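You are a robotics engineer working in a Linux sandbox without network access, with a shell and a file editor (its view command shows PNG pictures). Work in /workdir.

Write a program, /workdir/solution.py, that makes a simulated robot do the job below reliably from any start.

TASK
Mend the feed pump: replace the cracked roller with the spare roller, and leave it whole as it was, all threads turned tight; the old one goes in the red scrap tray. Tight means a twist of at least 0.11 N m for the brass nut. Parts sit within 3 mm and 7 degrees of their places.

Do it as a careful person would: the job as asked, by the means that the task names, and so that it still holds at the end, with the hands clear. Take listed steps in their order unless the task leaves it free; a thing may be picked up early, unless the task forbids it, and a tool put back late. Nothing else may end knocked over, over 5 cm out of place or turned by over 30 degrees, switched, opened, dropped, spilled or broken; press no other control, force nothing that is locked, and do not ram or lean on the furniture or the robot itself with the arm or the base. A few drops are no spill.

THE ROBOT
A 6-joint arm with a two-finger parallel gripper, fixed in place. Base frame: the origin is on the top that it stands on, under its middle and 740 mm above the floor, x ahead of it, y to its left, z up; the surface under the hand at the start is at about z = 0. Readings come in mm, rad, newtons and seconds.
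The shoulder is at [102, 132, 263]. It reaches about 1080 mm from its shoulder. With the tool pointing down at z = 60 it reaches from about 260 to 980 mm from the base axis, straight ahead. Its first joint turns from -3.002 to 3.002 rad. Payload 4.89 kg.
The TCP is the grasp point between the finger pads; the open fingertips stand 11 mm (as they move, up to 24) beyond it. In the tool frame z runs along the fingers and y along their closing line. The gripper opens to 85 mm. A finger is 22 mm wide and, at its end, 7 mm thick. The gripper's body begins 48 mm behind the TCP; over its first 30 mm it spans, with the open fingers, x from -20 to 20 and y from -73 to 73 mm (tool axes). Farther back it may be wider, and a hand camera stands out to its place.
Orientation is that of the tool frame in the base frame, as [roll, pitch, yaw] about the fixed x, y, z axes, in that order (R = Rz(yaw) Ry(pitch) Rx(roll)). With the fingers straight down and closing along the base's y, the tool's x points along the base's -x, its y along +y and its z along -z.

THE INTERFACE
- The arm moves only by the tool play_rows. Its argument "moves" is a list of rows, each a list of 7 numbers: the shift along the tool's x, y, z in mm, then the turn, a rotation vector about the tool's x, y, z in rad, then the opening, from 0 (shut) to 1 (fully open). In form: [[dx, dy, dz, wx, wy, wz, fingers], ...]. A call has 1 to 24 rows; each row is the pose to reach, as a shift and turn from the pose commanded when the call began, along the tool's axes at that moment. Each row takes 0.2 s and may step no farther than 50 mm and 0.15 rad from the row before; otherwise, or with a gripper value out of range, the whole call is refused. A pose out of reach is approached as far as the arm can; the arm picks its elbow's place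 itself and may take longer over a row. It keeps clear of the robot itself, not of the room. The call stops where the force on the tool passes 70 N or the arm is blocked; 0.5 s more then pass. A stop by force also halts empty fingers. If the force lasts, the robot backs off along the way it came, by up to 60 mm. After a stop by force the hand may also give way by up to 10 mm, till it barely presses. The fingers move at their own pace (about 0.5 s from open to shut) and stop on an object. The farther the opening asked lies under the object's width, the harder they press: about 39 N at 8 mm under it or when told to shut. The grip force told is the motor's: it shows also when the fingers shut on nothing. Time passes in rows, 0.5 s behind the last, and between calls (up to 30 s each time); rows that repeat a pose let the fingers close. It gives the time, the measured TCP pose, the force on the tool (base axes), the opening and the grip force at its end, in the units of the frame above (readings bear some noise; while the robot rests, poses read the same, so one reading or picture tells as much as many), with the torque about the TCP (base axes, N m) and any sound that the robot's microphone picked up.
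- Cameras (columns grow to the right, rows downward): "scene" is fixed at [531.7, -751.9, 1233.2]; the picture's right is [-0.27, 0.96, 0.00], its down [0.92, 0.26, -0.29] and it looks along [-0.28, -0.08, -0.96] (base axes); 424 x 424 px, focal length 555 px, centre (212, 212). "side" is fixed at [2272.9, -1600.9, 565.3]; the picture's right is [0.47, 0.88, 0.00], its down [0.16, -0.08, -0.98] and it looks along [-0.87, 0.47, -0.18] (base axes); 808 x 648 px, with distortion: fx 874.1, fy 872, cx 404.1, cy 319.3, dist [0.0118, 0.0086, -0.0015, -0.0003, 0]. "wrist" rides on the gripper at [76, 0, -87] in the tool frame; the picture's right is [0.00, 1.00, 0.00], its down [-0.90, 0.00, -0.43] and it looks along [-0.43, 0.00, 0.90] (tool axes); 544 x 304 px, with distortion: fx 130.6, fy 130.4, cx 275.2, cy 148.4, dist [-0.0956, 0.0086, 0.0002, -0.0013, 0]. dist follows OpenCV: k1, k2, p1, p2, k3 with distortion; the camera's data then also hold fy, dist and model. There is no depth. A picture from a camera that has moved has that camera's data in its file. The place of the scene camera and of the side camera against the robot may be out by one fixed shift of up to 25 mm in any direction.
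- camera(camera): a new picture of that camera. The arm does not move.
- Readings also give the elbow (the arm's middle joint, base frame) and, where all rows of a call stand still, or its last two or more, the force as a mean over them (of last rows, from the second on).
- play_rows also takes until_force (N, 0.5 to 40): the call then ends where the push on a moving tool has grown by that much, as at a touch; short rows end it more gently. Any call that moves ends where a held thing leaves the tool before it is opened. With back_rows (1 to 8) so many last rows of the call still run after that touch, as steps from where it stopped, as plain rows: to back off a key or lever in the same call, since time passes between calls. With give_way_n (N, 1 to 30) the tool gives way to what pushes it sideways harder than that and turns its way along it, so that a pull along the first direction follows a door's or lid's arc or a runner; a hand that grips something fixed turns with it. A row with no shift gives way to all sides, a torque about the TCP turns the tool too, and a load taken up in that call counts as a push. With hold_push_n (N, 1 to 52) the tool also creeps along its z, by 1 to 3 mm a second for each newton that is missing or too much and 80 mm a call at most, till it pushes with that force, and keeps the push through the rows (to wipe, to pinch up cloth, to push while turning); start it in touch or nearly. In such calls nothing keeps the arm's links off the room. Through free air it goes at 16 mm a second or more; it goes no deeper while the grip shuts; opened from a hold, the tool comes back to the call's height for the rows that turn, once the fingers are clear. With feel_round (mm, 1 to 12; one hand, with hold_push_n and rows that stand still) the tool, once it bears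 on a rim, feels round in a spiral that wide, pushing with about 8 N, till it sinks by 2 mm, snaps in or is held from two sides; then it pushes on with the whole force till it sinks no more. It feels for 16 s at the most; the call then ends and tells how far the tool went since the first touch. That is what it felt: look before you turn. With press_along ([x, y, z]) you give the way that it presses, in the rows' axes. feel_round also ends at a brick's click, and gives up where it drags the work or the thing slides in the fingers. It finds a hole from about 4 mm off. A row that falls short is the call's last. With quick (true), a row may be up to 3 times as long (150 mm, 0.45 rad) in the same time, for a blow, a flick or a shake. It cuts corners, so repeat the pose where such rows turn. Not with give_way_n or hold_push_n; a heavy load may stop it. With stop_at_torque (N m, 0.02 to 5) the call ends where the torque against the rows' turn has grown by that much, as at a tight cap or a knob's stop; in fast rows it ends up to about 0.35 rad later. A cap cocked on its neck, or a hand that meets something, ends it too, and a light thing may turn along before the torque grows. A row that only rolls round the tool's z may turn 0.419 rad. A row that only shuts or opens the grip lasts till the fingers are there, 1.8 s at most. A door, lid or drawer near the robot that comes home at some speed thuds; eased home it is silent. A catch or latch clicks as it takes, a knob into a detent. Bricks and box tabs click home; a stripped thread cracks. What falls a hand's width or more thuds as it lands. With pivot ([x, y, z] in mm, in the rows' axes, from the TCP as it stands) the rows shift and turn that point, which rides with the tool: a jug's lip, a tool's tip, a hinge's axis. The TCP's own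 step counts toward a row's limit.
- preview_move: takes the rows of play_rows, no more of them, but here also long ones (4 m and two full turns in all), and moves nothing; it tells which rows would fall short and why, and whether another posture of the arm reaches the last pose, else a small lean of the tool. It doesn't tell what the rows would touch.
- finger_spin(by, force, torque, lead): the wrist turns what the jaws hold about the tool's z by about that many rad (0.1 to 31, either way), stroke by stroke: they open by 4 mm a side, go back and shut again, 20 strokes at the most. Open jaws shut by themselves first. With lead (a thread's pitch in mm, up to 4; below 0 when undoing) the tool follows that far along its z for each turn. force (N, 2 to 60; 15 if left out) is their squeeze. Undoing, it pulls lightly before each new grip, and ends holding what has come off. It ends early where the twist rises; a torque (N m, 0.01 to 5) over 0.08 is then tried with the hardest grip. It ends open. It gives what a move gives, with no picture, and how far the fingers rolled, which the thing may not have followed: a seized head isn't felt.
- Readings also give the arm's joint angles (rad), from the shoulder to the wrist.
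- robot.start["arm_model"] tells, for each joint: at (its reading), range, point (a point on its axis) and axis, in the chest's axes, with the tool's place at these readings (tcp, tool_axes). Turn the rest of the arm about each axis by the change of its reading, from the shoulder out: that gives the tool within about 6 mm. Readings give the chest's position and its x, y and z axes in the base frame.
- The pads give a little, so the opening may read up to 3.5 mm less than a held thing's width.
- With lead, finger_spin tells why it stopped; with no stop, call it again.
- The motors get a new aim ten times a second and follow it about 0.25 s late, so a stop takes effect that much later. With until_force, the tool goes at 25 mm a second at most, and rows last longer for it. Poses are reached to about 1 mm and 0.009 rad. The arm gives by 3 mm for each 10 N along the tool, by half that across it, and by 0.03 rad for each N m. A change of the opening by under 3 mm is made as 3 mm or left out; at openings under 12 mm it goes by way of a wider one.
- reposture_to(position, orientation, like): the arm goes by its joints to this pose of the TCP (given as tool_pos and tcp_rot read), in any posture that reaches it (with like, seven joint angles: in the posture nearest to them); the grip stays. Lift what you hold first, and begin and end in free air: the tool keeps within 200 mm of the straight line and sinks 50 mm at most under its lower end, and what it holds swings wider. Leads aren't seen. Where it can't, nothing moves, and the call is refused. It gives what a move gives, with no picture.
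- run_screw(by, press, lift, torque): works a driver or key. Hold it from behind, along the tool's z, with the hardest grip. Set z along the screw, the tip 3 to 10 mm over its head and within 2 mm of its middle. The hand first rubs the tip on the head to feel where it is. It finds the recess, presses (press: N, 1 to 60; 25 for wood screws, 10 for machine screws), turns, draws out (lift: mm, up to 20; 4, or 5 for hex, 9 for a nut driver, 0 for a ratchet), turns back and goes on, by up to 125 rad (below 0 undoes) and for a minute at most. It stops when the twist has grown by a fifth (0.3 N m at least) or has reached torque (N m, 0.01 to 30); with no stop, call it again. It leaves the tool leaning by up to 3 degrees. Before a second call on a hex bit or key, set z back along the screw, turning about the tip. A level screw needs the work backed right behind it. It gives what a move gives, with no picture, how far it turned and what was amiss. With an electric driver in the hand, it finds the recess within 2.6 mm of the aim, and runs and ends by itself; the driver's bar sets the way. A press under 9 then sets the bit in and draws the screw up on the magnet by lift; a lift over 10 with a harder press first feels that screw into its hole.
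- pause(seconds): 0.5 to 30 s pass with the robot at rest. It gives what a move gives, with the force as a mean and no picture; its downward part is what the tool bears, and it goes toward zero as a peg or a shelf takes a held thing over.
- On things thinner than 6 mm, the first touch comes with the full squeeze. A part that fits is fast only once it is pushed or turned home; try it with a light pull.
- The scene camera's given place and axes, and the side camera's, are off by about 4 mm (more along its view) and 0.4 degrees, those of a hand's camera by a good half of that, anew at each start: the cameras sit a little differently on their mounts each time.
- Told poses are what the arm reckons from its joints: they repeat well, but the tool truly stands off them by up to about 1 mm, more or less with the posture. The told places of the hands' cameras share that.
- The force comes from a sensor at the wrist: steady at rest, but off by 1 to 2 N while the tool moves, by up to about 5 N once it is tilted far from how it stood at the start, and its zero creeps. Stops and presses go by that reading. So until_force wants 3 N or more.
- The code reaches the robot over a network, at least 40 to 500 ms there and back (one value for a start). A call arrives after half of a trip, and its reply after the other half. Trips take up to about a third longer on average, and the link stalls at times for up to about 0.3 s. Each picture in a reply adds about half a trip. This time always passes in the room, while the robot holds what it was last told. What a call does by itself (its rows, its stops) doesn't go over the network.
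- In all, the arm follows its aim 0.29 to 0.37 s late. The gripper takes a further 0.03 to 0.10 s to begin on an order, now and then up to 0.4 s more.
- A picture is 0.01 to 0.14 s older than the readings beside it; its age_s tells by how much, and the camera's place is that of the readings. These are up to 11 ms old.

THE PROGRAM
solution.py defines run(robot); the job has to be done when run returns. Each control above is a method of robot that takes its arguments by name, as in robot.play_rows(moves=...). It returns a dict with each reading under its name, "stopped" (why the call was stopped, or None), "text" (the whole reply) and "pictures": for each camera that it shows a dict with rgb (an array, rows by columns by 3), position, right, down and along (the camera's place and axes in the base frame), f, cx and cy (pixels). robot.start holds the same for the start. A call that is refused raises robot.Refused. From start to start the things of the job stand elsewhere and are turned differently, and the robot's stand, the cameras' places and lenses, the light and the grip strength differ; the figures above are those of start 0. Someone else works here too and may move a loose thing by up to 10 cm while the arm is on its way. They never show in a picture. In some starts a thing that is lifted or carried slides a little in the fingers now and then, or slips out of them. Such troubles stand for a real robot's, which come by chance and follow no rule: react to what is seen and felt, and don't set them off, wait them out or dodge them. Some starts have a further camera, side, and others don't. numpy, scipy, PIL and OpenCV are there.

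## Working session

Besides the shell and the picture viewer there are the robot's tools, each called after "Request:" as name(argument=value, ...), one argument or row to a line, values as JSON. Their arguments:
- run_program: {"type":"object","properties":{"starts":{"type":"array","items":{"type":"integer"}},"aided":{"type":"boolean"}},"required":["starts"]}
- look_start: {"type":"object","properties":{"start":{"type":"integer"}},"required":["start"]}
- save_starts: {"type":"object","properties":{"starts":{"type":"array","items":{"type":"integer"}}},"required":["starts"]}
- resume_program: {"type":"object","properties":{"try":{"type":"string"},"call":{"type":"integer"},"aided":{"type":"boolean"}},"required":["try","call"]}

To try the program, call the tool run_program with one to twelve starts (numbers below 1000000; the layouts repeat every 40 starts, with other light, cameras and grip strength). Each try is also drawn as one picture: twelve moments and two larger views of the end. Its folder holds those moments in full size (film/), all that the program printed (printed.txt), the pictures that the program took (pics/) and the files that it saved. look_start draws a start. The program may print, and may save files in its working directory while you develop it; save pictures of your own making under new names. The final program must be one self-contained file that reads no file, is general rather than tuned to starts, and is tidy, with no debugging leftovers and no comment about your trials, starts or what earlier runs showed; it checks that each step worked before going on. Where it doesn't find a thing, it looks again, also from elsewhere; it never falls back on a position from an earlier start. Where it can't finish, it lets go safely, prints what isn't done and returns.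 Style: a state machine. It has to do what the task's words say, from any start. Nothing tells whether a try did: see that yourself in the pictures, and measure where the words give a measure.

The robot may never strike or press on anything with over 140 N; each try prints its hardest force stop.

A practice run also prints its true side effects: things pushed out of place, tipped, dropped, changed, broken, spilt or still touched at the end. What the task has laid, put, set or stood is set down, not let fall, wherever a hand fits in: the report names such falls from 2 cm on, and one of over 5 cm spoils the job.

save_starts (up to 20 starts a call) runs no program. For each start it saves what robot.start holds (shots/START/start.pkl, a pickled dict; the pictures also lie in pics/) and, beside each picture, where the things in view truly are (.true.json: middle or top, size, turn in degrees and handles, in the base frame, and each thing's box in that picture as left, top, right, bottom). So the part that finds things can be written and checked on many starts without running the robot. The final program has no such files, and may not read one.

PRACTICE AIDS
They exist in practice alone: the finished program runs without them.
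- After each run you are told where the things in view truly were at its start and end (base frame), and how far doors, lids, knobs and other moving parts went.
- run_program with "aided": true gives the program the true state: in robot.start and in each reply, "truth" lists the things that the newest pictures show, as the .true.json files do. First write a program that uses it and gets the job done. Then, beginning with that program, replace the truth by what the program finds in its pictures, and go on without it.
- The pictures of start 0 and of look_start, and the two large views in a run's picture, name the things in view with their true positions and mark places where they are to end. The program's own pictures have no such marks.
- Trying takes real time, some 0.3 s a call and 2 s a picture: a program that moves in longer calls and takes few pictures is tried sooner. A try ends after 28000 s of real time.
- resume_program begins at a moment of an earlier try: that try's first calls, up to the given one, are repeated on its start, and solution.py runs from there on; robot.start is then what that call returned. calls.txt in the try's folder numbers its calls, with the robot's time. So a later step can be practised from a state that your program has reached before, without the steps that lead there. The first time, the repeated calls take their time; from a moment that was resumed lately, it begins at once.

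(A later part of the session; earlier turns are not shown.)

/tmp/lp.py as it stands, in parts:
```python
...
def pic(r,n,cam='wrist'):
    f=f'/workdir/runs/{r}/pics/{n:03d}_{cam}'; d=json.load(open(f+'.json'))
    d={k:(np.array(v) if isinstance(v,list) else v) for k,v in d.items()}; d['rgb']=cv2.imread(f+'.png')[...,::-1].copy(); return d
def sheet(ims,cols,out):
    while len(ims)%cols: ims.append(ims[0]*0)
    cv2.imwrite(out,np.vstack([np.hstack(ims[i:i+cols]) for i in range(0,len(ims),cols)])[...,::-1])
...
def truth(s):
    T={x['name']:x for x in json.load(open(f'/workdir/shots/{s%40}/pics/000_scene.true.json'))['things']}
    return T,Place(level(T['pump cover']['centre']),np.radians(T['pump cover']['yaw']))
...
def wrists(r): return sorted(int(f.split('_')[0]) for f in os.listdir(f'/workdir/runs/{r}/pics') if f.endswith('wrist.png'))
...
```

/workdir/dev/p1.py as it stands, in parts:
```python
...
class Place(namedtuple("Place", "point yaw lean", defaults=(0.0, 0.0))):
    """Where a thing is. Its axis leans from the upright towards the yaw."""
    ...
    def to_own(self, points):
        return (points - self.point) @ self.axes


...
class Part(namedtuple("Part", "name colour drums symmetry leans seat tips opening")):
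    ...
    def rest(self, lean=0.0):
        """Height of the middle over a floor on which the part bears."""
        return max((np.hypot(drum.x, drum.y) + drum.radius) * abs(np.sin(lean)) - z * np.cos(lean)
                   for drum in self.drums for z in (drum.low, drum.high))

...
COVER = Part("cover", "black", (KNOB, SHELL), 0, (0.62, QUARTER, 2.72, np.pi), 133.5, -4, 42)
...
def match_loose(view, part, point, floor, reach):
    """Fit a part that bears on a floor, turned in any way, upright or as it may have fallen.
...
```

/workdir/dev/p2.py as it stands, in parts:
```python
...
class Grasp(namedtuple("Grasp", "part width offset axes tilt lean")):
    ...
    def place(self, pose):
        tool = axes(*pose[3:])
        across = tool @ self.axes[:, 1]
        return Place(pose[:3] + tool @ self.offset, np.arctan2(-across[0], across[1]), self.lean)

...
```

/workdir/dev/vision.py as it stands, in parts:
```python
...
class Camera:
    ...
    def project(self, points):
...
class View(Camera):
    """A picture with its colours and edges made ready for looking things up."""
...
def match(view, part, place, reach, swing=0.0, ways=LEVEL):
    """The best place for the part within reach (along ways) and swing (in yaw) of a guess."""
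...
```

```bash
cd /workdir; cat dev/p3.py
```

```text
# ---------------------------------------------------------------------------- the job

class State(Enum):
    SURVEY = "find the pump, the tray and the spare roller"
    CALIBRATE = "measure the wrist camera's mount"
    REMOVE_COVER = "take the cover off"
    REMOVE_NUT = "unscrew the brass nut"
    REMOVE_RETAINER = "lift the retainer off"
    SCRAP_ROLLER = "put the cracked roller in the scrap tray"
    FIT_ROLLER = "fit the spare roller"
    FIT_RETAINER = "put the retainer back"
    FIT_NUT = "screw the brass nut on tight"
    FIT_COVER = "press the cover home"
    WITHDRAW = "take the hand clear"
    RECOVER = "free the hand and look round again"
    GIVE_UP = "let go safely"
    DONE = "nothing"


STEPS = [state for state in State if state not in (State.RECOVER, State.GIVE_UP)]
HIGH = 340.0
VANTAGES = ((0, 16, HIGH), (-190, -30, 220), (190, -10, 220), (0, -110, 220))
NUDGES = ((0, 0), (1.8, 0), (-1.8, 0), (0, 1.8), (0, -1.8))
FINE, ROUGH = 10.0, 28.0  # how far a part's height may be out, before and after a mishap
TIGHTENING_TORQUE = 0.18  # some of it is lost in the fingers; 0.11 N m has to reach the nut


def above_head(pose):
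    return at_height(pose, max(pose[2] + 32, STUD_TOP + 42))


class Job:
    """Each state has a method of its name, which may be begun again after a Trouble."""

    TRIES = 5

    def __init__(self, robot):
        self.robot, self.arm = robot, Arm(robot)
        self.mount, self.mat_tint, self.bench = NO_CORRECTION, None, None
        self.grasp = None  # what the hand holds
        self.in_doubt = None  # the loose part that was being handled
        self.pin = 0  # the one that bore the cracked roller
        self.nut_top = UP  # the nut's ends look alike, but it only threads one way up

    def run(self):
        state, step, troubles = STEPS[0], 0, 0
        while state is not State.DONE:
            try:
                getattr(self, state.name.lower())()
            except (Trouble, self.robot.Refused) as trouble:
                print(f"Could not {state.value}: {trouble}")
                troubles += 1
                if state is State.GIVE_UP:
                    break
                state = State.RECOVER if troubles < self.TRIES else State.GIVE_UP
                continue
            if state is State.GIVE_UP:
                break
            if state is not State.RECOVER:
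                step, troubles = step + 1, 0
            state = STEPS[step]
        left = [state.value for state in STEPS[step:-1]]
        print("Not done: " + "; ".join(left) if left else "The pump is mended.")

    # ------------------------------------------------------------------------ states

    def survey(self):
        self.arm.grip(COVER.opening)
        self.bench = Bench(self.find_pump())
        self.look_round()
        self.search(SPARE)

    def calibrate(self):
        """The cover's knob, seen from all sides, tells how the camera sits on the hand."""
        knob, sightings = self.sight(COVER), []
        from_above = [(turn, CAMERA_SIDE) for turn in (-QUARTER, 0, QUARTER)]
        for turn, back in from_above + [(turn, 0) for turn in (1.1, 0, -1.2, -2.4)]:
            yaw = self.bench.facing + turn
            self.travel(tool_pose(knob.point + about_z(yaw) @ [-back, 0, 52], yaw))
            view = self.look()
            seen = match(view, COVER, knob, 8)
            if seen.sure:
                sightings.append((view.picture, view.project(seen.place.point), seen.place.point))
        if len(sightings) < 5:
            raise Trouble("the knob is not seen from all sides")
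        mount, misfit = solve_mount(sightings, COVER.seat)
        if misfit > 0.8:
            raise Trouble("the views of the knob do not agree")
        self.mount = mount

    def remove_cover(self):
        if COVER in self.bench.fitted:
            self.look_round()
            self.take(COVER, self.sight(COVER))
            self.lift_out()
            self.park()

    def remove_nut(self):
        if NUT in self.bench.fitted:
            self.look_round()
            self.take(NUT, self.sight(NUT))
            self.unscrew()
            self.lift_out()
            self.park()

    def remove_retainer(self):
        if RETAINER in self.bench.fitted:
            self.look_round()
            self.take(RETAINER, self.sight(RETAINER))
            self.lift_out()
            self.park()

    def scrap_roller(self):
        bench = self.bench
        if CRACKED in bench.fitted:
            view = self.look_down(level(bench.pump.point, CRACKED.seat))
            rings = bench.pump.to_base(PINS[:, None] + 6.5 * circle(12) + (CRACKED.seat + ROLLER.high) * UP)
            self.pin = view.colour_at(CRACKED.colour, rings).mean(1).argmax()
            self.sight(self.rotor())
            self.take(CRACKED, self.seat(CRACKED))
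            self.lift_out()
        elif bench.past_tray(self.locate(CRACKED).point) > 0:
            self.fetch(CRACKED)
        if self.grasp:
            bench.tray = spot_tray(self.look_down(bench.tray, 70), bench.tray, 200)
            self.set_down(bench.plan_scrapping(self.grasp))
        if bench.past_tray(self.locate(CRACKED).point) > 0:
            raise Trouble("the cracked roller is not in the tray")

    def fit_roller(self):
        if SPARE not in self.bench.fitted:
            self.sight(self.rotor())
            self.fetch(SPARE, slant=0.35)
            self.insert(force=20, slack=7)
            self.leave_fitted()
        self.check_fitted(SPARE)

    def fit_retainer(self):
        if RETAINER not in self.bench.fitted:
            self.sight(self.rotor())
            self.fetch(RETAINER)
            self.check_grasp()
            self.insert(force=20, slack=4.2)
            self.leave_fitted()
        self.check_fitted(RETAINER)

    def fit_nut(self):
        arm, begun = self.arm, NUT in self.bench.fitted
        if begun:
            on_stud = self.sight(NUT)
            self.take(NUT, on_stud._replace(point=on_stud.point + THREAD / 2 * UP))
        else:
            self.sight(RETAINER)
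            self.fetch(NUT)
            self.insert(force=6, slack=THREAD + 3)
        top = arm.position[2]
        self.start_thread()
        self.screw_down()
        jammed = not begun and top - arm.position[2] < THREAD / 2
        self.leave_fitted()
        if jammed:
            self.remove_nut()
            raise Trouble("the nut jammed above its seat")
        self.check_fitted(NUT)

    def fit_cover(self):
        arm = self.arm
        if COVER in self.bench.fitted:
            self.take(COVER, self.sight(COVER))
        else:
            self.sight(NUT)
            self.fetch(COVER)
            arm.heard = ""
            self.insert(force=8, slack=7)
        for force in (30, 50, 50):
            if "snap" not in arm.heard:
                arm.press(force)
        if "snap" not in arm.heard:
            raise Trouble("the cover does not snap home")
        self.leave_fitted()
        self.check_fitted(COVER)

    def withdraw(self):
        self.travel(self.bench.viewpoint(self.bench.pump.point, 280, self.arm.opening, None))

    def recover(self):
        self.free_hand()
        if not self.bench:
            return
        bench, part = self.bench, self.in_doubt
        bench.pump = fit_pump(self.look_round(), bench.pump) or self.find_pump()
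        if part and part not in bench.loose and self.in_seat(part):
            bench.fitted.add(part)
        elif part:
            bench.fitted.discard(part)
            if bench.floor(self.locate(part).point) >= BODY_TOP:
                self.pick_up(part)
                self.park(ROUGH)

    def give_up(self):
        try:
            self.free_hand()
        except Trouble:
            self.arm.lower(at_height(self.arm.pose, TIP + 2), 5)
            self.arm.grip(COVER.opening)
        self.arm.move(raised(self.arm.pose, 50))

    # ------------------------------------------------------------------------ looking

    def picture(self, camera):
        return self.robot.camera(camera=camera)["pictures"][camera]

    def look(self):
        return View(self.picture("wrist"), self.mount, self.mat_tint)

    def look_down(self, point, height=45.0):
        self.travel(self.bench.viewpoint(point, height, self.arm.width, self.grasp))
        return self.look()

    def look_from_high(self, point):
        """Swing round the shoulder, above everything on the bench, till the camera is over a point."""
        arm = self.arm
        arm.rise(HIGH)
        start, goal = bearing(arm.pose), bearing(point)
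        radius = min(apart(point, SHOULDER) + 60, 820)
        for angle in np.linspace(start, goal, 2 + int(abs(goal - start) / 0.8))[1:]:
            arm.move(tool_pose(level(SHOULDER, HIGH) + about_z(angle) @ [radius, 0, 0], angle + np.pi))
        return self.look()

    def find_pump(self):
        def spots():
            scene = self.picture("scene")
            for tint in (MAT_TINT, None):
                yield from spot_pump(View(scene, mat_tint=tint))[:2]
            for angle in (-1.4, -0.9, -0.4, 0.1, 0.6):
                yield from spot_pump(self.look_from_high(SHOULDER + about_z(angle) @ [760, 0, 0]))[:1]

        for spot in spots():
            view = self.look_from_high(spot)
            for point in spot_pump(view)[:2]:
                pump = apart(point, spot) < 150 and fit_pump(view, Place(point, bearing(point) + QUARTER))
                if pump:
                    self.mat_tint = view.mat_tint
                    return pump
        raise Trouble("the pump is not to be seen")

    def look_round(self):
        """A view of the whole mat, which shows where the tray and the nearest card stand, and
        whether a loose part has been moved."""
        bench = self.bench
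        view = self.look_down(bench.frame.to_base(VANTAGES[0]), 0)
        bench.tray = spot_tray(view, bench.frame.to_base([200, -60, 0]), 260)
        bench.measure_card(view)
        for part, place in list(bench.loose.items()):
            if not match(view, part, place, 5).sure:
                self.locate(part)
        return view

    def search(self, part):
        """Look closely at each likely spot, as seen from one side after the other."""
        bench, tried = self.bench, []
        for vantage in VANTAGES:
            spots = self.likely_spots(self.look_down(bench.frame.to_base(vantage), 0), part)
            for spot in [spot for spot in spots if all(apart(spot, other) > 6 for other in tried)][:4]:
                tried.append(spot)
                with contextlib.suppress(NoRoom):
                    if self.measure(part, spot, 80, 12):
                        return bench.loose[part]
        raise Trouble(f"the {part.name} is not to be seen")

    def likely_spots(self, view, part):
        return self.bench.likely_spots(view, part, hand_spheres(self.arm.pose, self.arm.width))

    def measure(self, part, point, height, reach, scope=130.0):
        """Look down on a point from a height; tells whether the part is found. If it shows aside
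        of the point, within scope, it is looked at again from right above."""
        view = self.look_down(level(point, self.bench.floor(point) + part.rest()), height)
        self.bench.loose.pop(part, None)
        if self.recognise(view, part, point, reach):
            return True
        aside = [spot for spot in self.likely_spots(view, part) if apart(spot, point) < scope]
        return any(self.recognise(view, part, spot, 12)
                   and self.measure(part, self.bench.loose[part].point, height, 12, 0) for spot in aside[:3])

    def recognise(self, view, part, point, reach):
        """Tells whether the picture shows the loose part near a point, and notes its place."""
        seen = match_loose(view, part, point, self.bench.floor(point), reach)
        if not seen.sure or self.bench.mistaken(part, seen.place.point):
            return False
        self.bench.loose[part] = seen.place.end_towards(self.nut_top) if part is NUT else seen.place
        return True

    def locate(self, part):
        """Measure a loose part where it was last seen; search for it if it is not there."""
        loose = self.bench.loose
        return loose[part] if part in loose and self.measure(part, loose[part].point, 45, 8) else self.search(part)

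    def seat(self, part):
        pump = self.bench.pump
        if part in (CRACKED, SPARE):
            return Place(pump.to_base(PINS[self.pin] + part.seat * UP), pump.yaw + self.pin * THIRD)
        return Place(level(pump.point, part.seat), pump.yaw)

    def rotor(self):
        return rollers_on([pin for pin in range(3) if pin != self.pin or SPARE in self.bench.fitted])

    def sight(self, part):
        """Look straight down on a part on the pump's axis, and take the pump's place from it."""
        guess = self.seat(part)
        seen = match(self.look_down(guess.point), part, guess, 12, 0.2 if part.symmetry else 0)
        if not seen.sure:
            raise Trouble(f"the {part.name} is not to be seen in the pump")
        self.bench.pump = Place(level(seen.place.point), seen.place.yaw)
        return seen.place

    def in_seat(self, part):
        view = self.look_down(level(self.bench.pump.point, part.seat), 40 + part.rest() / 2)
        return match(view, part, self.seat(part), 6).sure

    def check_fitted(self, part):
        if not self.in_seat(part):
            raise Trouble(f"the {part.name} is not to be seen in its seat")
        self.in_doubt = None

    def check_grasp(self):
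        """See how far the held part has turned in the fingers."""
        part, pose = self.grasp.part, self.over_seat()
        self.travel(raised(pose, 10))
        expected = self.grasp.place(np.append(self.arm.position, self.arm.pose[3:]))
        seen = match(self.look(), part, expected, 5, 0.2, PLUMB)
        self.grasp = self.grasp._replace(axes=self.grasp.axes @ about_z(seen.place.yaw - expected.yaw))

    # ------------------------------------------------------------------------ handling

    def travel(self, goal):
        for corner in self.bench.route(self.arm.pose, goal, self.arm.width, self.grasp):
            self.arm.move(corner)

    def holds(self, grasp):
        return not self.arm.opening and -13 < self.arm.width - grasp.width < 6

    def take(self, part, place, plan=None, slack=0.0):
        """Grip a part, after a last look from just above it; the fingers may end short by slack."""
        arm = self.arm
        grasp, pose = plan or grasp_of(part, place, place.yaw + QUARTER)
        arm.grip(part.opening)
        self.travel(above_head(pose) if part in self.bench.fitted else drawn_back(pose, 32 + slack))
        if not slack:
            seen = match(self.look(), part, place, 6)
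            if seen.score < 0.07 or apart(seen.place.point, place.point) > 5:
                raise Trouble(f"the {part.name} is no longer where it was seen")
        arm.align(drawn_back(pose, 18 + slack))
        if arm.lower(pose, 6, 3) and arm.pose[2] > pose[2] + slack:
            raise Trouble(f"the fingers met something on their way to the {part.name}")
        arm.grip(0)
        if not self.holds(grasp):
            raise Trouble(f"the fingers did not close on the {part.name}")
        self.grasp = grasp

    def pick_up(self, part):
        """Lift a loose part from where it was just measured; tells whether it stood well there."""
        bench, place = self.bench, self.bench.loose[part]
        awkward = place.lean or bench.floor(place.point) >= BODY_TOP
        self.take(part, place, bench.plan_grasp(part, place), FINE if place.lean else ROUGH if awkward else 0)
        del bench.loose[part]
        self.arm.move(raised(self.arm.pose, 20), 10)
        return not awkward

    def fetch(self, part, slant=0.0):
        """Pick up a loose part. If it has fallen over, lies on the pump or takes more than this
        slant of the hand, it is first stood where it is easier to get at."""
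        self.in_doubt = part
        self.locate(part)
        for _ in range(6):
            if self.pick_up(part) and 0 <= self.grasp.tilt <= slant or part is CRACKED:
                return
            self.park(ROUGH)
        raise Trouble(f"the {part.name} cannot be taken from above")

    def unscrew(self):
        arm = self.arm
        for _ in range(12):
            arm.roll_to(-WRIST_ROLL, PITCH)
            if not arm.tug():
                return
            arm.grip(NUT.opening)
            arm.roll_to(WRIST_ROLL)
            arm.grip(0)
        raise Trouble("the nut does not come off")

    def start_thread(self):
        """Turn the nut under a light push till it is fast. Upside down, it slides along the stud."""
        arm, grasp = self.arm, self.grasp
        self.bench.fitted.discard(NUT)
        for _ in range(4):
            if grasp.place(arm.pose).point[2] < NUT.seat + THREAD / 3:
                self.grasp = grasp._replace(axes=grasp.axes @ about_y(np.pi), lean=np.pi)
                raise Trouble("the nut is upside down")
            arm.follow([raised(arm.pose, -1.5)] * 3)
            arm.roll_to(-WRIST_ROLL)
            arm.roll_to(WRIST_ROLL, PITCH, stop_at_torque=0.12)
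            if arm.tug():
                self.bench.fitted.add(NUT)
                return
            arm.roll_to(-WRIST_ROLL, PITCH / 2)
            arm.lower(raised(arm.pose, -THREAD), 4)
        raise Trouble("the nut does not take the thread")

    def screw_down(self):
        """Run the nut most of the way down in long strokes, then tighten it."""
        arm = self.arm
        for _ in range(5):
            arm.grip(NUT.opening)
            arm.roll_to(-WRIST_ROLL)
            arm.grip(0)
            if arm.roll_to(WRIST_ROLL, PITCH, stop_at_torque=0.12):
                break
        if not any(arm.tighten(TIGHTENING_TORQUE) for _ in range(10)):
            raise Trouble("the nut does not come tight")

    def lift_out(self):
        arm, part = self.arm, self.grasp.part
        seated = arm.pose
        stopped = arm.follow(line(seated, raised(seated, 30), 2 if part is COVER else 4))
        if not stopped and arm.push < -8:
            arm.move(seated, 2)
            raise Trouble(f"the {part.name} sticks")
        self.bench.fitted.remove(part)
        self.in_doubt = part
        if stopped:
            raise Trouble(f"the {part.name} was lost ({stopped})")
        arm.move(at_height(seated, max(arm.pose[2], self.over_seat()[2] + 10)), 12)
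        arm.move(raised(self.over_seat(), 10))

    def over_seat(self):
        """The pose in which the held part hangs over its seat, clear of its pin or the stud."""
        part, seat = self.grasp.part, self.seat(self.grasp.part)
        yaw = seat.yaw + QUARTER
        if part.symmetry:
            yaw += wrap(seat.yaw - self.grasp.place(self.grasp.pose(seat.point, yaw)).yaw, part.symmetry)
        top = PIN_TOP if part in (CRACKED, SPARE) else STUD_TOP
        return self.grasp.pose(level(seat.point, top + 8 + part.rest()), yaw)

    def insert(self, force, slack):
        """Lower the held part till it bears within slack of its seat; if it catches, try beside."""
        arm, part, over = self.arm, self.grasp.part, self.over_seat()
        seated = over[2] + part.seat - self.grasp.place(over).point[2]
        self.travel(raised(over, 10))
        for x, y in NUDGES:
            arm.align(over + np.append(about_z(over[3]) @ [x, y, 0], [0, 0]))
            arm.lower(at_height(arm.pose, seated - 4 - 0.6 * force), force)
            height = arm.position[2] - seated
            if -3 < height < slack:
                return
            arm.move(at_height(arm.pose, over[2] + 8), 8)
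            if height < 0:
                break
        raise Trouble(f"the {part.name} does not go into its seat")

    def leave_fitted(self):
        arm, part, self.grasp = self.arm, self.grasp.part, None
        self.bench.fitted.add(part)
        arm.grip(part.opening)
        arm.move(above_head(arm.pose), 12)

    def set_down(self, pose, doubt=FINE):
        """Lower the held part till it bears, and let go. A retainer that comes down on its edge
        is first drawn over towards its underside."""
        arm, grasp = self.arm, self.grasp
        self.travel(raised(pose, ROUGH + 10))
        arm.move(raised(pose, ROUGH), 10)
        touched = arm.lower(raised(pose, -doubt), 4, 1.5)
        if doubt < ROUGH and arm.pose[2] > pose[2] + doubt:
            self.bench.shunned.append(grasp.place(pose).point)
            arm.retreat(20)
            raise Trouble(f"something is in the way of the {grasp.part.name}")
        if touched and grasp.part is RETAINER and grasp.lean_held > grasp.lean + 1:
            arm.drag(36, 10)
        self.bench.loose[grasp.part], self.grasp = grasp.place(arm.pose), None
        if grasp.part is NUT:
            self.nut_top = self.bench.loose[NUT].axes[:, 2]
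        arm.grip(grasp.part.opening)
        arm.retreat(doubt + 22)
        if not touched:
            raise Trouble(f"the {grasp.part.name} was not felt to touch down")

    def park(self, doubt=FINE):
        part = self.grasp.part
        self.set_down(self.bench.plan_parking(self.grasp, self.arm.pose), doubt)
        self.locate(part)

    def free_hand(self):
        """Leave what is fast in the pump, set down what is loose, and rise."""
        arm, grasp = self.arm, self.grasp
        arm.adopt_reading()
        if grasp and self.holds(grasp) and grasp.part not in self.bench.fitted:
            if apart(arm.pose, self.bench.pump.point) < HEAD_RADIUS:
                arm.move(at_height(arm.pose, max(arm.pose[2], self.over_seat()[2] + 10)), 6)
            self.set_down(self.bench.plan_parking(grasp, arm.pose), ROUGH)
        else:
            self.grasp = None
            if not arm.opening:
                arm.grip(max(arm.width + 10, SPARE.opening))
            if self.bench and apart(arm.pose, self.bench.pump.point) < HEAD_RADIUS:
                arm.move(above_head(arm.pose), 12)
            elif arm.pose[2] < 110:
                arm.retreat(32)


def run(robot):
    Job(robot).run()
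```

```bash
cd /workdir; cat > /tmp/c12.py <<'E'
exec(open('/tmp/lp.py').read())
r='042_start5012'
ws=wrists(r); print(ws)
T,F=truth(12)
ims=[]
for n in [w for w in ws if w>290]:
    p=pic(r,n); v=View(p)
    pt=np.array([528,-763,78.5])
    out=[]
    for lean in (0,*COVER.leans):
        z=COVER.rest(lean)
        guess=Place(v.eye+(pt-v.eye)*(z-v.eye[2])/(pt[2]-v.eye[2]),0.0,lean)
        s=match(v,COVER,guess,12,np.pi if lean%np.pi else 0)
        out.append(f"{lean:.2f}:e{s.edge:.2f} c{s.colour:.2f} s{s.score:.2f}{'*' if s.sure else ' '}")
    s=match_loose(v,COVER,pt,0,12)
    print(n,F.to_own(v.eye).round(),' | '.join(out),'->',s.place.lean,s.place.point.round(),s.sure)
    im=p['rgb'].copy(); cv2.putText(im,str(n),(5,20),0,0.7,(255,0,0),2); ims.append(im)
sheet(ims[:20],4,'/tmp/s12.png')
E
python3 /tmp/c12.py; sed -n '285,430p' runs/042_start5012/calls.txt | cut -c1-170
```

```text
[0, 5, 8, 10, 12, 15, 17, 20, 22, 25, 27, 30, 32, 35, 37, 40, 59, 63, 66, 68, 72, 150, 152, 154, 156, 160, 176, 179, 181, 184, 195, 203, 205, 207, 210, 220, 222, 224, 227, 229, 231, 233, 236, 249, 251, 253, 256, 265, 274, 276, 278, 281, 329, 331, 333, 345, 347, 349, 351, 353, 364, 366, 368, 370, 372, 383, 385, 387, 389, 391, 394, 403, 405, 407, 409, 412, 415, 417, 419]
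329 [  1.  -1. 239.] 0.00:e0.26 c0.94 s0.25* | 0.62:e0.15 c0.64 s0.10  | 1.57:e0.21 c0.63 s0.13  | 2.72:e0.29 c0.65 s0.19  | 3.14:e0.15 c0.64 s0.10  -> 0.0 [ 520. -751.   78.] True
331 [  1.  -1. 241.] 0.00:e0.27 c0.97 s0.26* | 0.62:e0.18 c0.62 s0.11  | 1.57:e0.21 c0.64 s0.13  | 2.72:e0.32 c0.67 s0.21* | 3.14:e0.17 c0.61 s0.10  -> 0.0 [ 520. -750.   78.] True
333 [-322.  -62.  209.] 0.00:e0.22 c0.70 s0.15  | 0.62:e0.19 c1.00 s0.19  | 1.57:e0.20 c0.46 s0.09  | 2.72:e0.17 c0.43 s0.07  | 3.14:e0.09 c0.57 s0.05  -> 0.62 [ 515. -743.   93.] False
345 [ -2.  15. 426.] 0.00:e0.47 c0.97 s0.45* | 0.62:e0.45 c0.62 s0.28* | 1.57:e0.37 c0.93 s0.34* | 2.72:e0.20 c0.82 s0.16  | 3.14:e0.23 c0.62 s0.14  -> 0.0 [ 521. -748.   78.] True
347 [-322.  -53.  249.] 0.00:e0.43 c1.00 s0.43* | 0.62:e0.31 c1.00 s0.31* | 1.57:e0.17 c0.80 s0.13  | 2.72:e0.16 c0.69 s0.11  | 3.14:e0.11 c0.59 s0.07  -> 0.0 [ 522. -748.   78.] True
349 [-322.  -62.  209.] 0.00:e0.11 c0.71 s0.08  | 0.62:e0.27 c1.00 s0.27* | 1.57:e0.19 c0.45 s0.08  | 2.72:e0.12 c0.59 s0.07  | 3.14:e0.08 c0.54 s0.04  -> 0.62 [ 515. -743.   93.] True
351 [ -0.  -0. 242.] 0.00:e0.26 c1.00 s0.26* | 0.62:e0.15 c0.66 s0.10  | 1.57:e0.19 c0.72 s0.14  | 2.72:e0.29 c0.68 s0.19  | 3.14:e0.15 c0.62 s0.09  -> 0.0 [ 520. -750.   78.] True
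353 [-322.  -63.  208.] 0.00:e0.16 c0.68 s0.11  | 0.62:e0.29 c1.00 s0.29* | 1.57:e0.18 c0.44 s0.08  | 2.72:e0.14 c0.62 s0.08  | 3.14:e0.10 c0.59 s0.06  -> 0.62 [ 515. -743.   93.] True
364 [ -0.  16. 425.] 0.00:e0.47 c0.98 s0.46* | 0.62:e0.39 c0.62 s0.24* | 1.57:e0.37 c0.91 s0.34* | 2.72:e0.20 c0.82 s0.17  | 3.14:e0.23 c0.62 s0.14  -> 0.0 [ 521. -747.   78.] True
366 [-322.  -53.  248.] 0.00:e0.40 c0.99 s0.40* | 0.62:e0.27 c1.00 s0.27* | 1.57:e0.22 c0.63 s0.14  | 2.72:e0.14 c0.62 s0.09  | 3.14:e0.11 c0.58 s0.06  -> 0.0 [ 522. -748.   78.] True
368 [-322.  -55.  248.] 0.00:e0.39 c1.00 s0.39* | 0.62:e0.28 c0.88 s0.24* | 1.57:e0.14 c0.79 s0.11  | 2.72:e0.14 c0.62 s0.08  | 3.14:e0.13 c0.40 s0.05  -> 0.0 [ 521. -747.   78.] True
370 [ -1.   1. 240.] 0.00:e0.31 c1.00 s0.31* | 0.62:e0.18 c0.67 s0.12  | 1.57:e0.22 c0.87 s0.19  | 2.72:e0.27 c0.66 s0.18  | 3.14:e0.15 c0.63 s0.09  -> 0.0 [ 521. -747.   78.] True
372 [-321.  -62.  210.] 0.00:e0.33 c0.91 s0.30* | 0.62:e0.20 c1.00 s0.20  | 1.57:e0.19 c0.44 s0.09  | 2.72:e0.10 c0.55 s0.06  | 3.14:e0.09 c0.55 s0.05  -> 0.0 [ 522. -748.   78.] True
383 [ -2.  15. 428.] 0.00:e0.43 c0.91 s0.39* | 0.62:e0.41 c0.62 s0.26* | 1.57:e0.35 c0.93 s0.33* | 2.72:e0.21 c0.81 s0.17  | 3.14:e0.24 c0.61 s0.15  -> 0.0 [ 520. -748.   78.] True
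385 [-321.  -54.  250.] 0.00:e0.38 c1.00 s0.38* | 0.62:e0.27 c0.82 s0.22* | 1.57:e0.11 c0.72 s0.08  | 2.72:e0.24 c0.32 s0.08  | 3.14:e0.15 c0.36 s0.06  -> 0.0 [ 522. -748.   78.] True
387 [-322.  -56.  250.] 0.00:e0.42 c1.00 s0.42* | 0.62:e0.27 c0.78 s0.21* | 1.57:e0.17 c0.80 s0.13  | 2.72:e0.14 c0.65 s0.09  | 3.14:e0.16 c0.39 s0.06  -> 0.0 [ 522. -748.   78.] True
389 [ -0.   1. 243.] 0.00:e0.27 c0.99 s0.27* | 0.62:e0.15 c0.65 s0.10  | 1.57:e0.20 c0.60 s0.12  | 2.72:e0.28 c0.72 s0.20  | 3.14:e0.15 c0.61 s0.09  -> 0.0 [ 520. -750.   78.] True
391 [-322.  -57.  250.] 0.00:e0.43 c1.00 s0.43* | 0.62:e0.28 c0.78 s0.21* | 1.57:e0.20 c0.82 s0.16  | 2.72:e0.13 c0.70 s0.09  | 3.14:e0.16 c0.40 s0.06  -> 0.0 [ 522. -748.   78.] True
394 [-322.  -62.  217.] 0.00:e0.35 c0.95 s0.33* | 0.62:e0.24 c1.00 s0.24* | 1.57:e0.17 c0.85 s0.15  | 2.72:e0.17 c0.50 s0.08  | 3.14:e0.11 c0.55 s0.06  -> 0.0 [ 522. -748.   78.] True
403 [ -1.  16. 426.] 0.00:e0.41 c0.98 s0.40* | 0.62:e0.40 c0.59 s0.24* | 1.57:e0.37 c0.95 s0.35* | 2.72:e0.24 c0.89 s0.21* | 3.14:e0.24 c0.66 s0.16  -> 0.0 [ 526. -763.   78.] True
405 [ -1.   1. 299.] 0.00:e0.43 c1.00 s0.43* | 0.62:e0.29 c0.56 s0.16  | 1.57:e0.35 c0.86 s0.30* | 2.72:e0.23 c0.72 s0.17  | 3.14:e0.15 c0.56 s0.09  -> 0.0 [ 527. -762.   78.] True
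407 [ -2.  16. 426.] 0.00:e0.43 c0.99 s0.42* | 0.62:e0.42 c0.59 s0.24* | 1.57:e0.37 c0.92 s0.34* | 2.72:e0.23 c0.89 s0.21* | 3.14:e0.25 c0.67 s0.17  -> 0.0 [ 526. -762.   78.] True
409 [ 238. -142.  244.] 0.00:e0.04 c1.00 s0.04  | 0.62:e0.05 c0.97 s0.05  | 1.57:e0.07 c1.00 s0.07  | 2.72:e0.04 c0.99 s0.04  | 3.14:e0.05 c1.00 s0.05  -> 1.5707963267948966 [ 472. -847.   50.] False
412 [-397. -139.  244.] 0.00:e0.42 c1.00 s0.42* | 0.62:e0.25 c1.00 s0.25* | 1.57:e0.20 c0.84 s0.17  | 2.72:e0.24 c0.55 s0.13  | 3.14:e0.16 c0.43 s0.07  -> 0.0 [ 528. -766.   78.] True
415 [-330.  -78.  244.] 0.00:e0.39 c1.00 s0.39* | 0.62:e0.32 c1.00 s0.32* | 1.57:e0.17 c0.85 s0.14  | 2.72:e0.18 c0.69 s0.13  | 3.14:e0.14 c0.51 s0.07  -> 0.0 [ 526. -763.   78.] True
417 [ -1.   1. 242.] 0.00:e0.48 c1.00 s0.48* | 0.62:e0.29 c0.70 s0.20* | 1.57:e0.32 c0.84 s0.27* | 2.72:e0.27 c0.55 s0.15  | 3.14:e0.15 c0.63 s0.10  -> 0.0 [ 528. -761.   78.] True
419 [-331.  -76.  209.] 0.00:e0.27 c1.00 s0.27* | 0.62:e0.32 c1.00 s0.32* | 1.57:e0.20 c0.92 s0.18  | 2.72:e0.19 c0.70 s0.13  | 3.14:e0.14 c0.71 s0.10  -> 0.62 [ 522. -756.   93.] True
285 534.8 s camera
286 535.9 s play_rows
287 536.0 s camera
288 538.8 s play_rows
289 538.9 s camera
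290 541.4 s play_rows
291 542.6 s play_rows
292 544.4 s play_rows
293 546.4 s play_rows
294 548.4 s play_rows
295 551.2 s play_rows
296 552.6 s play_rows
297 554.0 s play_rows
298 555.9 s play_rows
299 558.4 s play_rows
300 558.5 s camera
301 561.5 s play_rows
302 561.6 s camera
303 564.4 s play_rows
304 564.6 s camera
305 568.2 s play_rows
306 568.4 s camera
307 571.1 s play_rows
308 571.2 s camera
309 573.7 s play_rows
310 574.9 s play_rows
311 576.7 s play_rows
312 578.6 s play_rows
313 581.4 s play_rows
314 582.8 s play_rows
315 584.2 s play_rows
316 586.1 s play_rows
317 588.8 s play_rows
318 588.9 s camera
319 591.8 s play_rows
320 591.9 s camera
321 594.5 s play_rows
322 594.6 s camera
323 598.2 s play_rows
324 598.3 s camera
325 602.0 s play_rows
326 602.1 s camera
327 605.4 s play_rows
328 606.6 s play_rows
329 608.4 s play_rows
330 610.4 s play_rows
331 613.2 s play_rows
332 615.3 s play_rows
333 616.7 s play_rows
334 618.6 s play_rows
335 621.3 s play_rows
336 621.4 s camera
337 624.5 s play_rows
338 624.6 s camera
339 627.1 s play_rows
340 627.2 s camera
341 630.9 s play_rows
342 631.0 s camera
343 633.7 s play_rows
344 633.8 s camera
345 636.3 s play_rows
346 637.3 s play_rows
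347 637.4 s camera
348 639.5 s play_rows
349 641.5 s play_rows
350 643.5 s play_rows
351 645.1 s play_rows
352 646.4 s play_rows
353 647.8 s play_rows
354 650.5 s play_rows
355 650.6 s camera
356 652.9 s play_rows
357 653.0 s camera
358 654.7 s play_rows
359 654.8 s camera
360 658.7 s play_rows
361 658.8 s camera
362 666.6 s play_rows
363 668.0 s play_rows
364 668.1 s camera
365 675.4 s play_rows
366 675.5 s camera
367 680.0 s play_rows
368 680.2 s camera
369 682.9 s play_rows
370 683.0 s camera
371 685.5 s play_rows
372 686.7 s play_rows
373 688.5 s play_rows
374 690.5 s play_rows
375 693.3 s play_rows
376 694.9 s play_rows
377 696.5 s play_rows
378 697.7 s play_rows
```

View /tmp/s12.png

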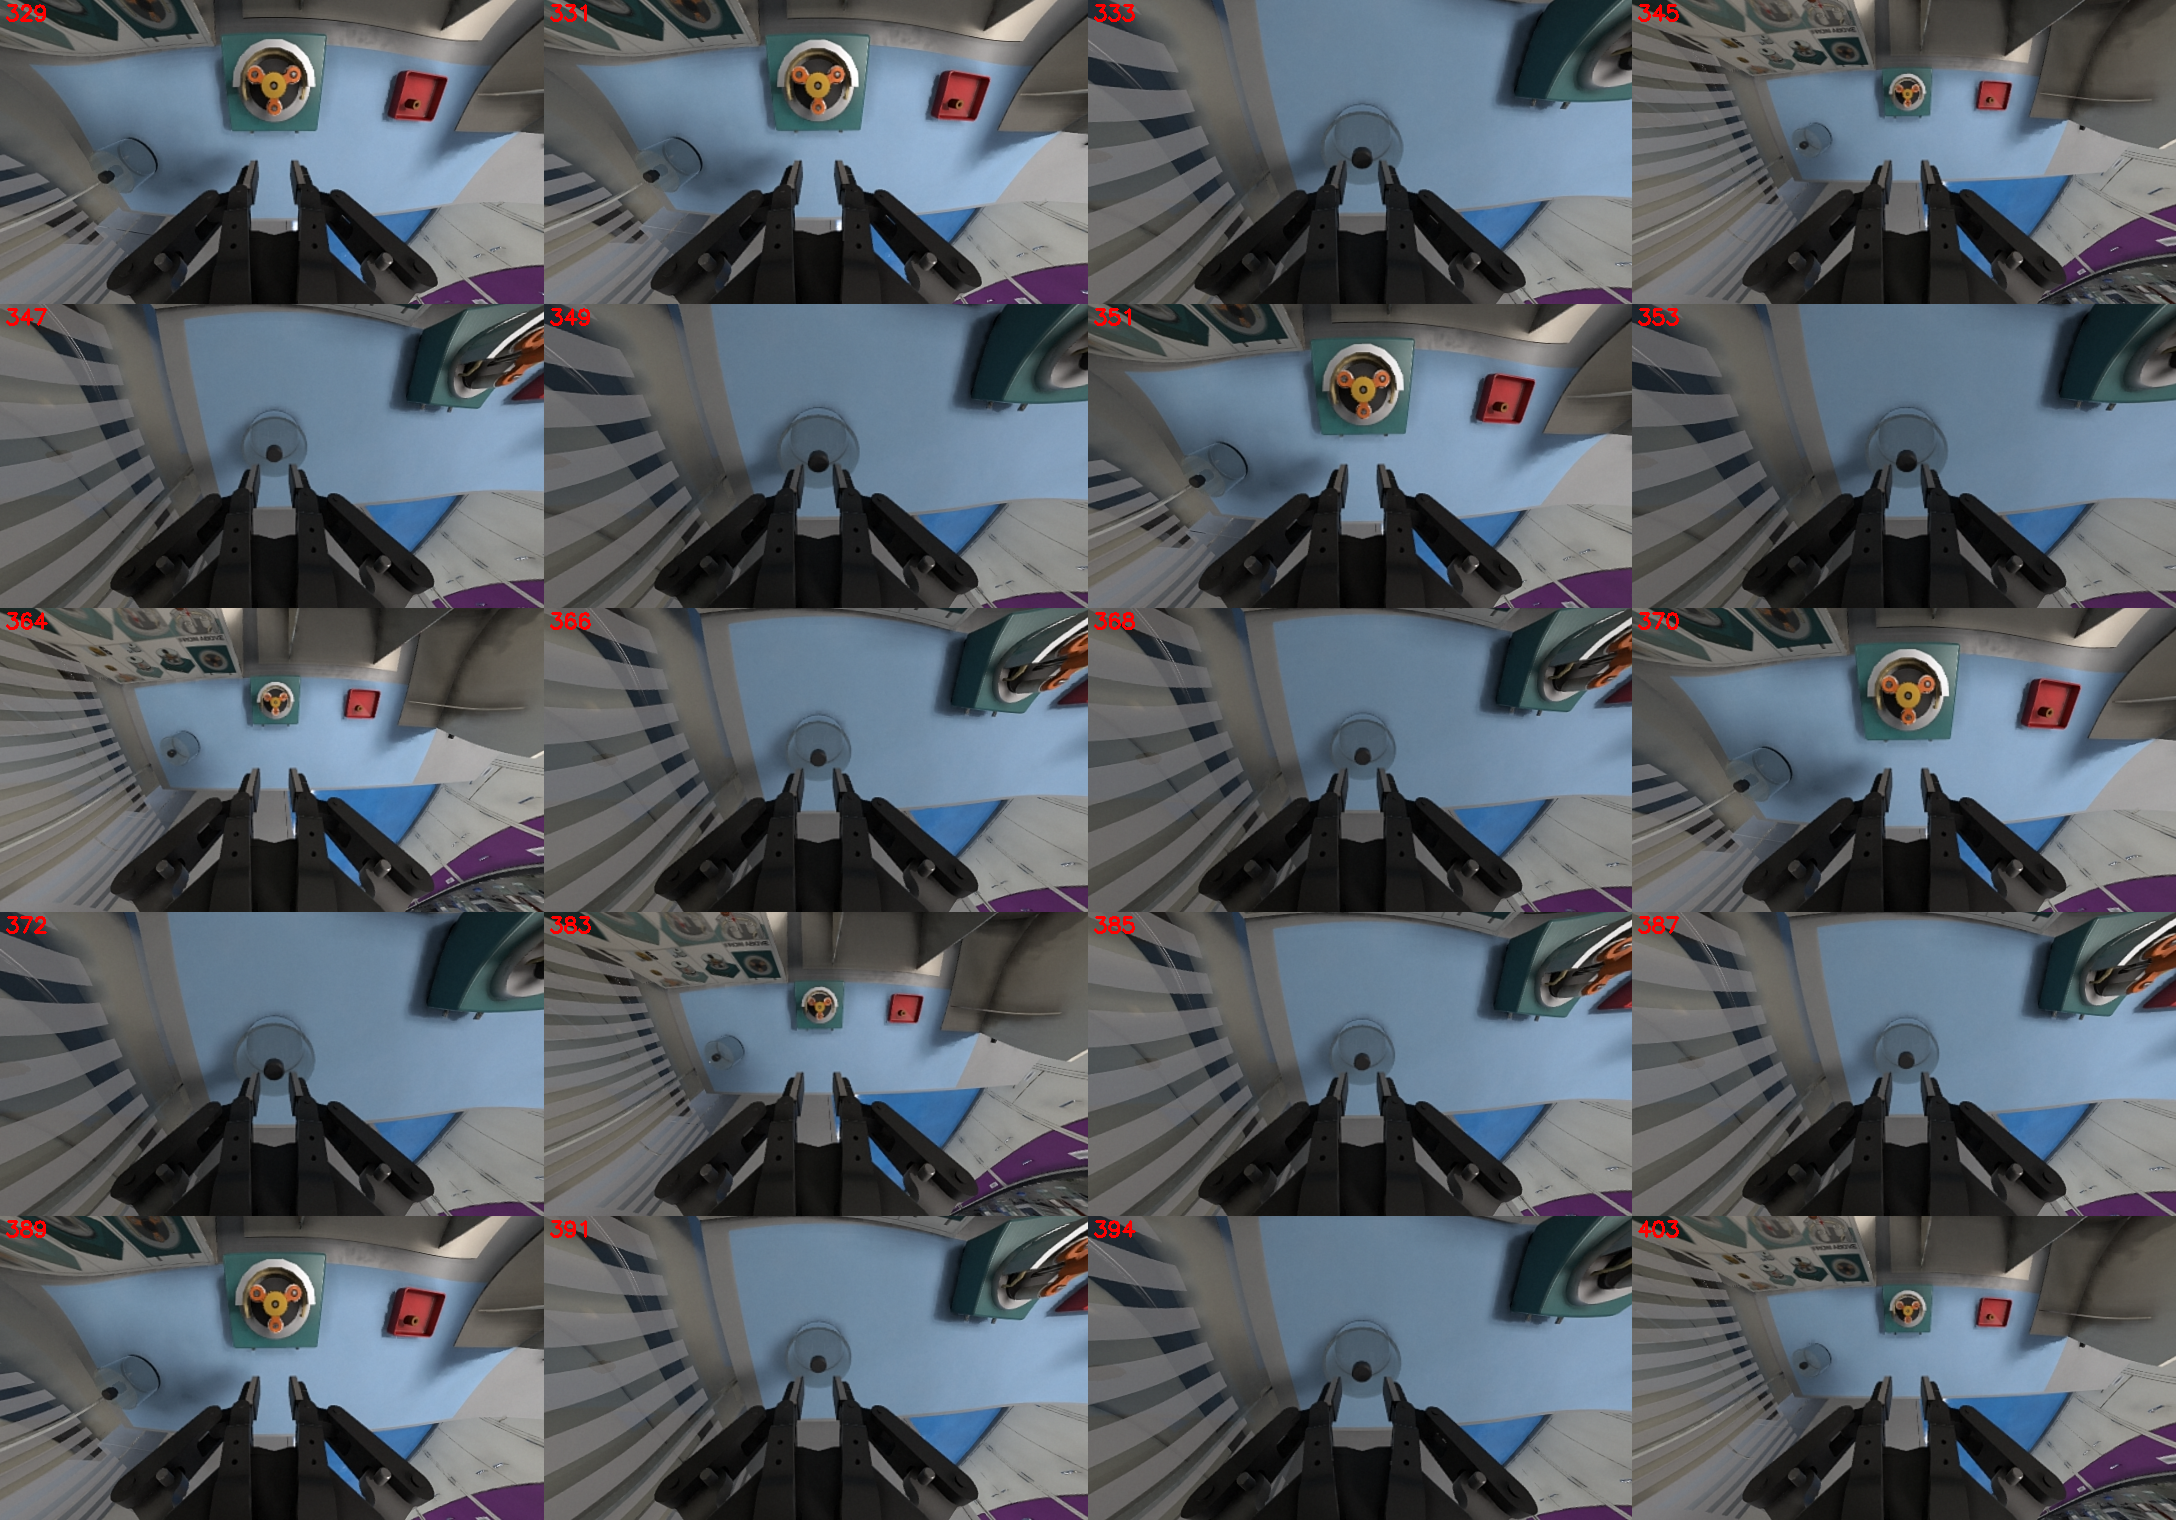

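```bash
cd /workdir; cat > /tmp/c12b.py <<'E'
exec(open('/tmp/lp.py').read())
r='042_start5012'
ims=[]
for n in [333,349,353,419,372,347]:
    p=pic(r,n); v=View(p)
    pt=np.array([522,-748,78.5]) if n<400 else np.array([528,-763,78.5])
    u=v.project(pt[None])[0].astype(int)
    x0,y0=u[0]-70,max(u[1]-55,0)
    crop=cv2.resize(p['rgb'][y0:y0+110,x0:x0+140],None,fx=4.5,fy=4.5,interpolation=cv2.INTER_CUBIC)
    crop=cv2.resize(crop,(630,495))
    cv2.putText(crop,str(n),(5,20),0,0.7,(255,0,0),2); ims.append(crop)
sheet(ims,3,'/tmp/s12b.png')
E
python3 /tmp/c12b.py
```

```text
(no output)
```

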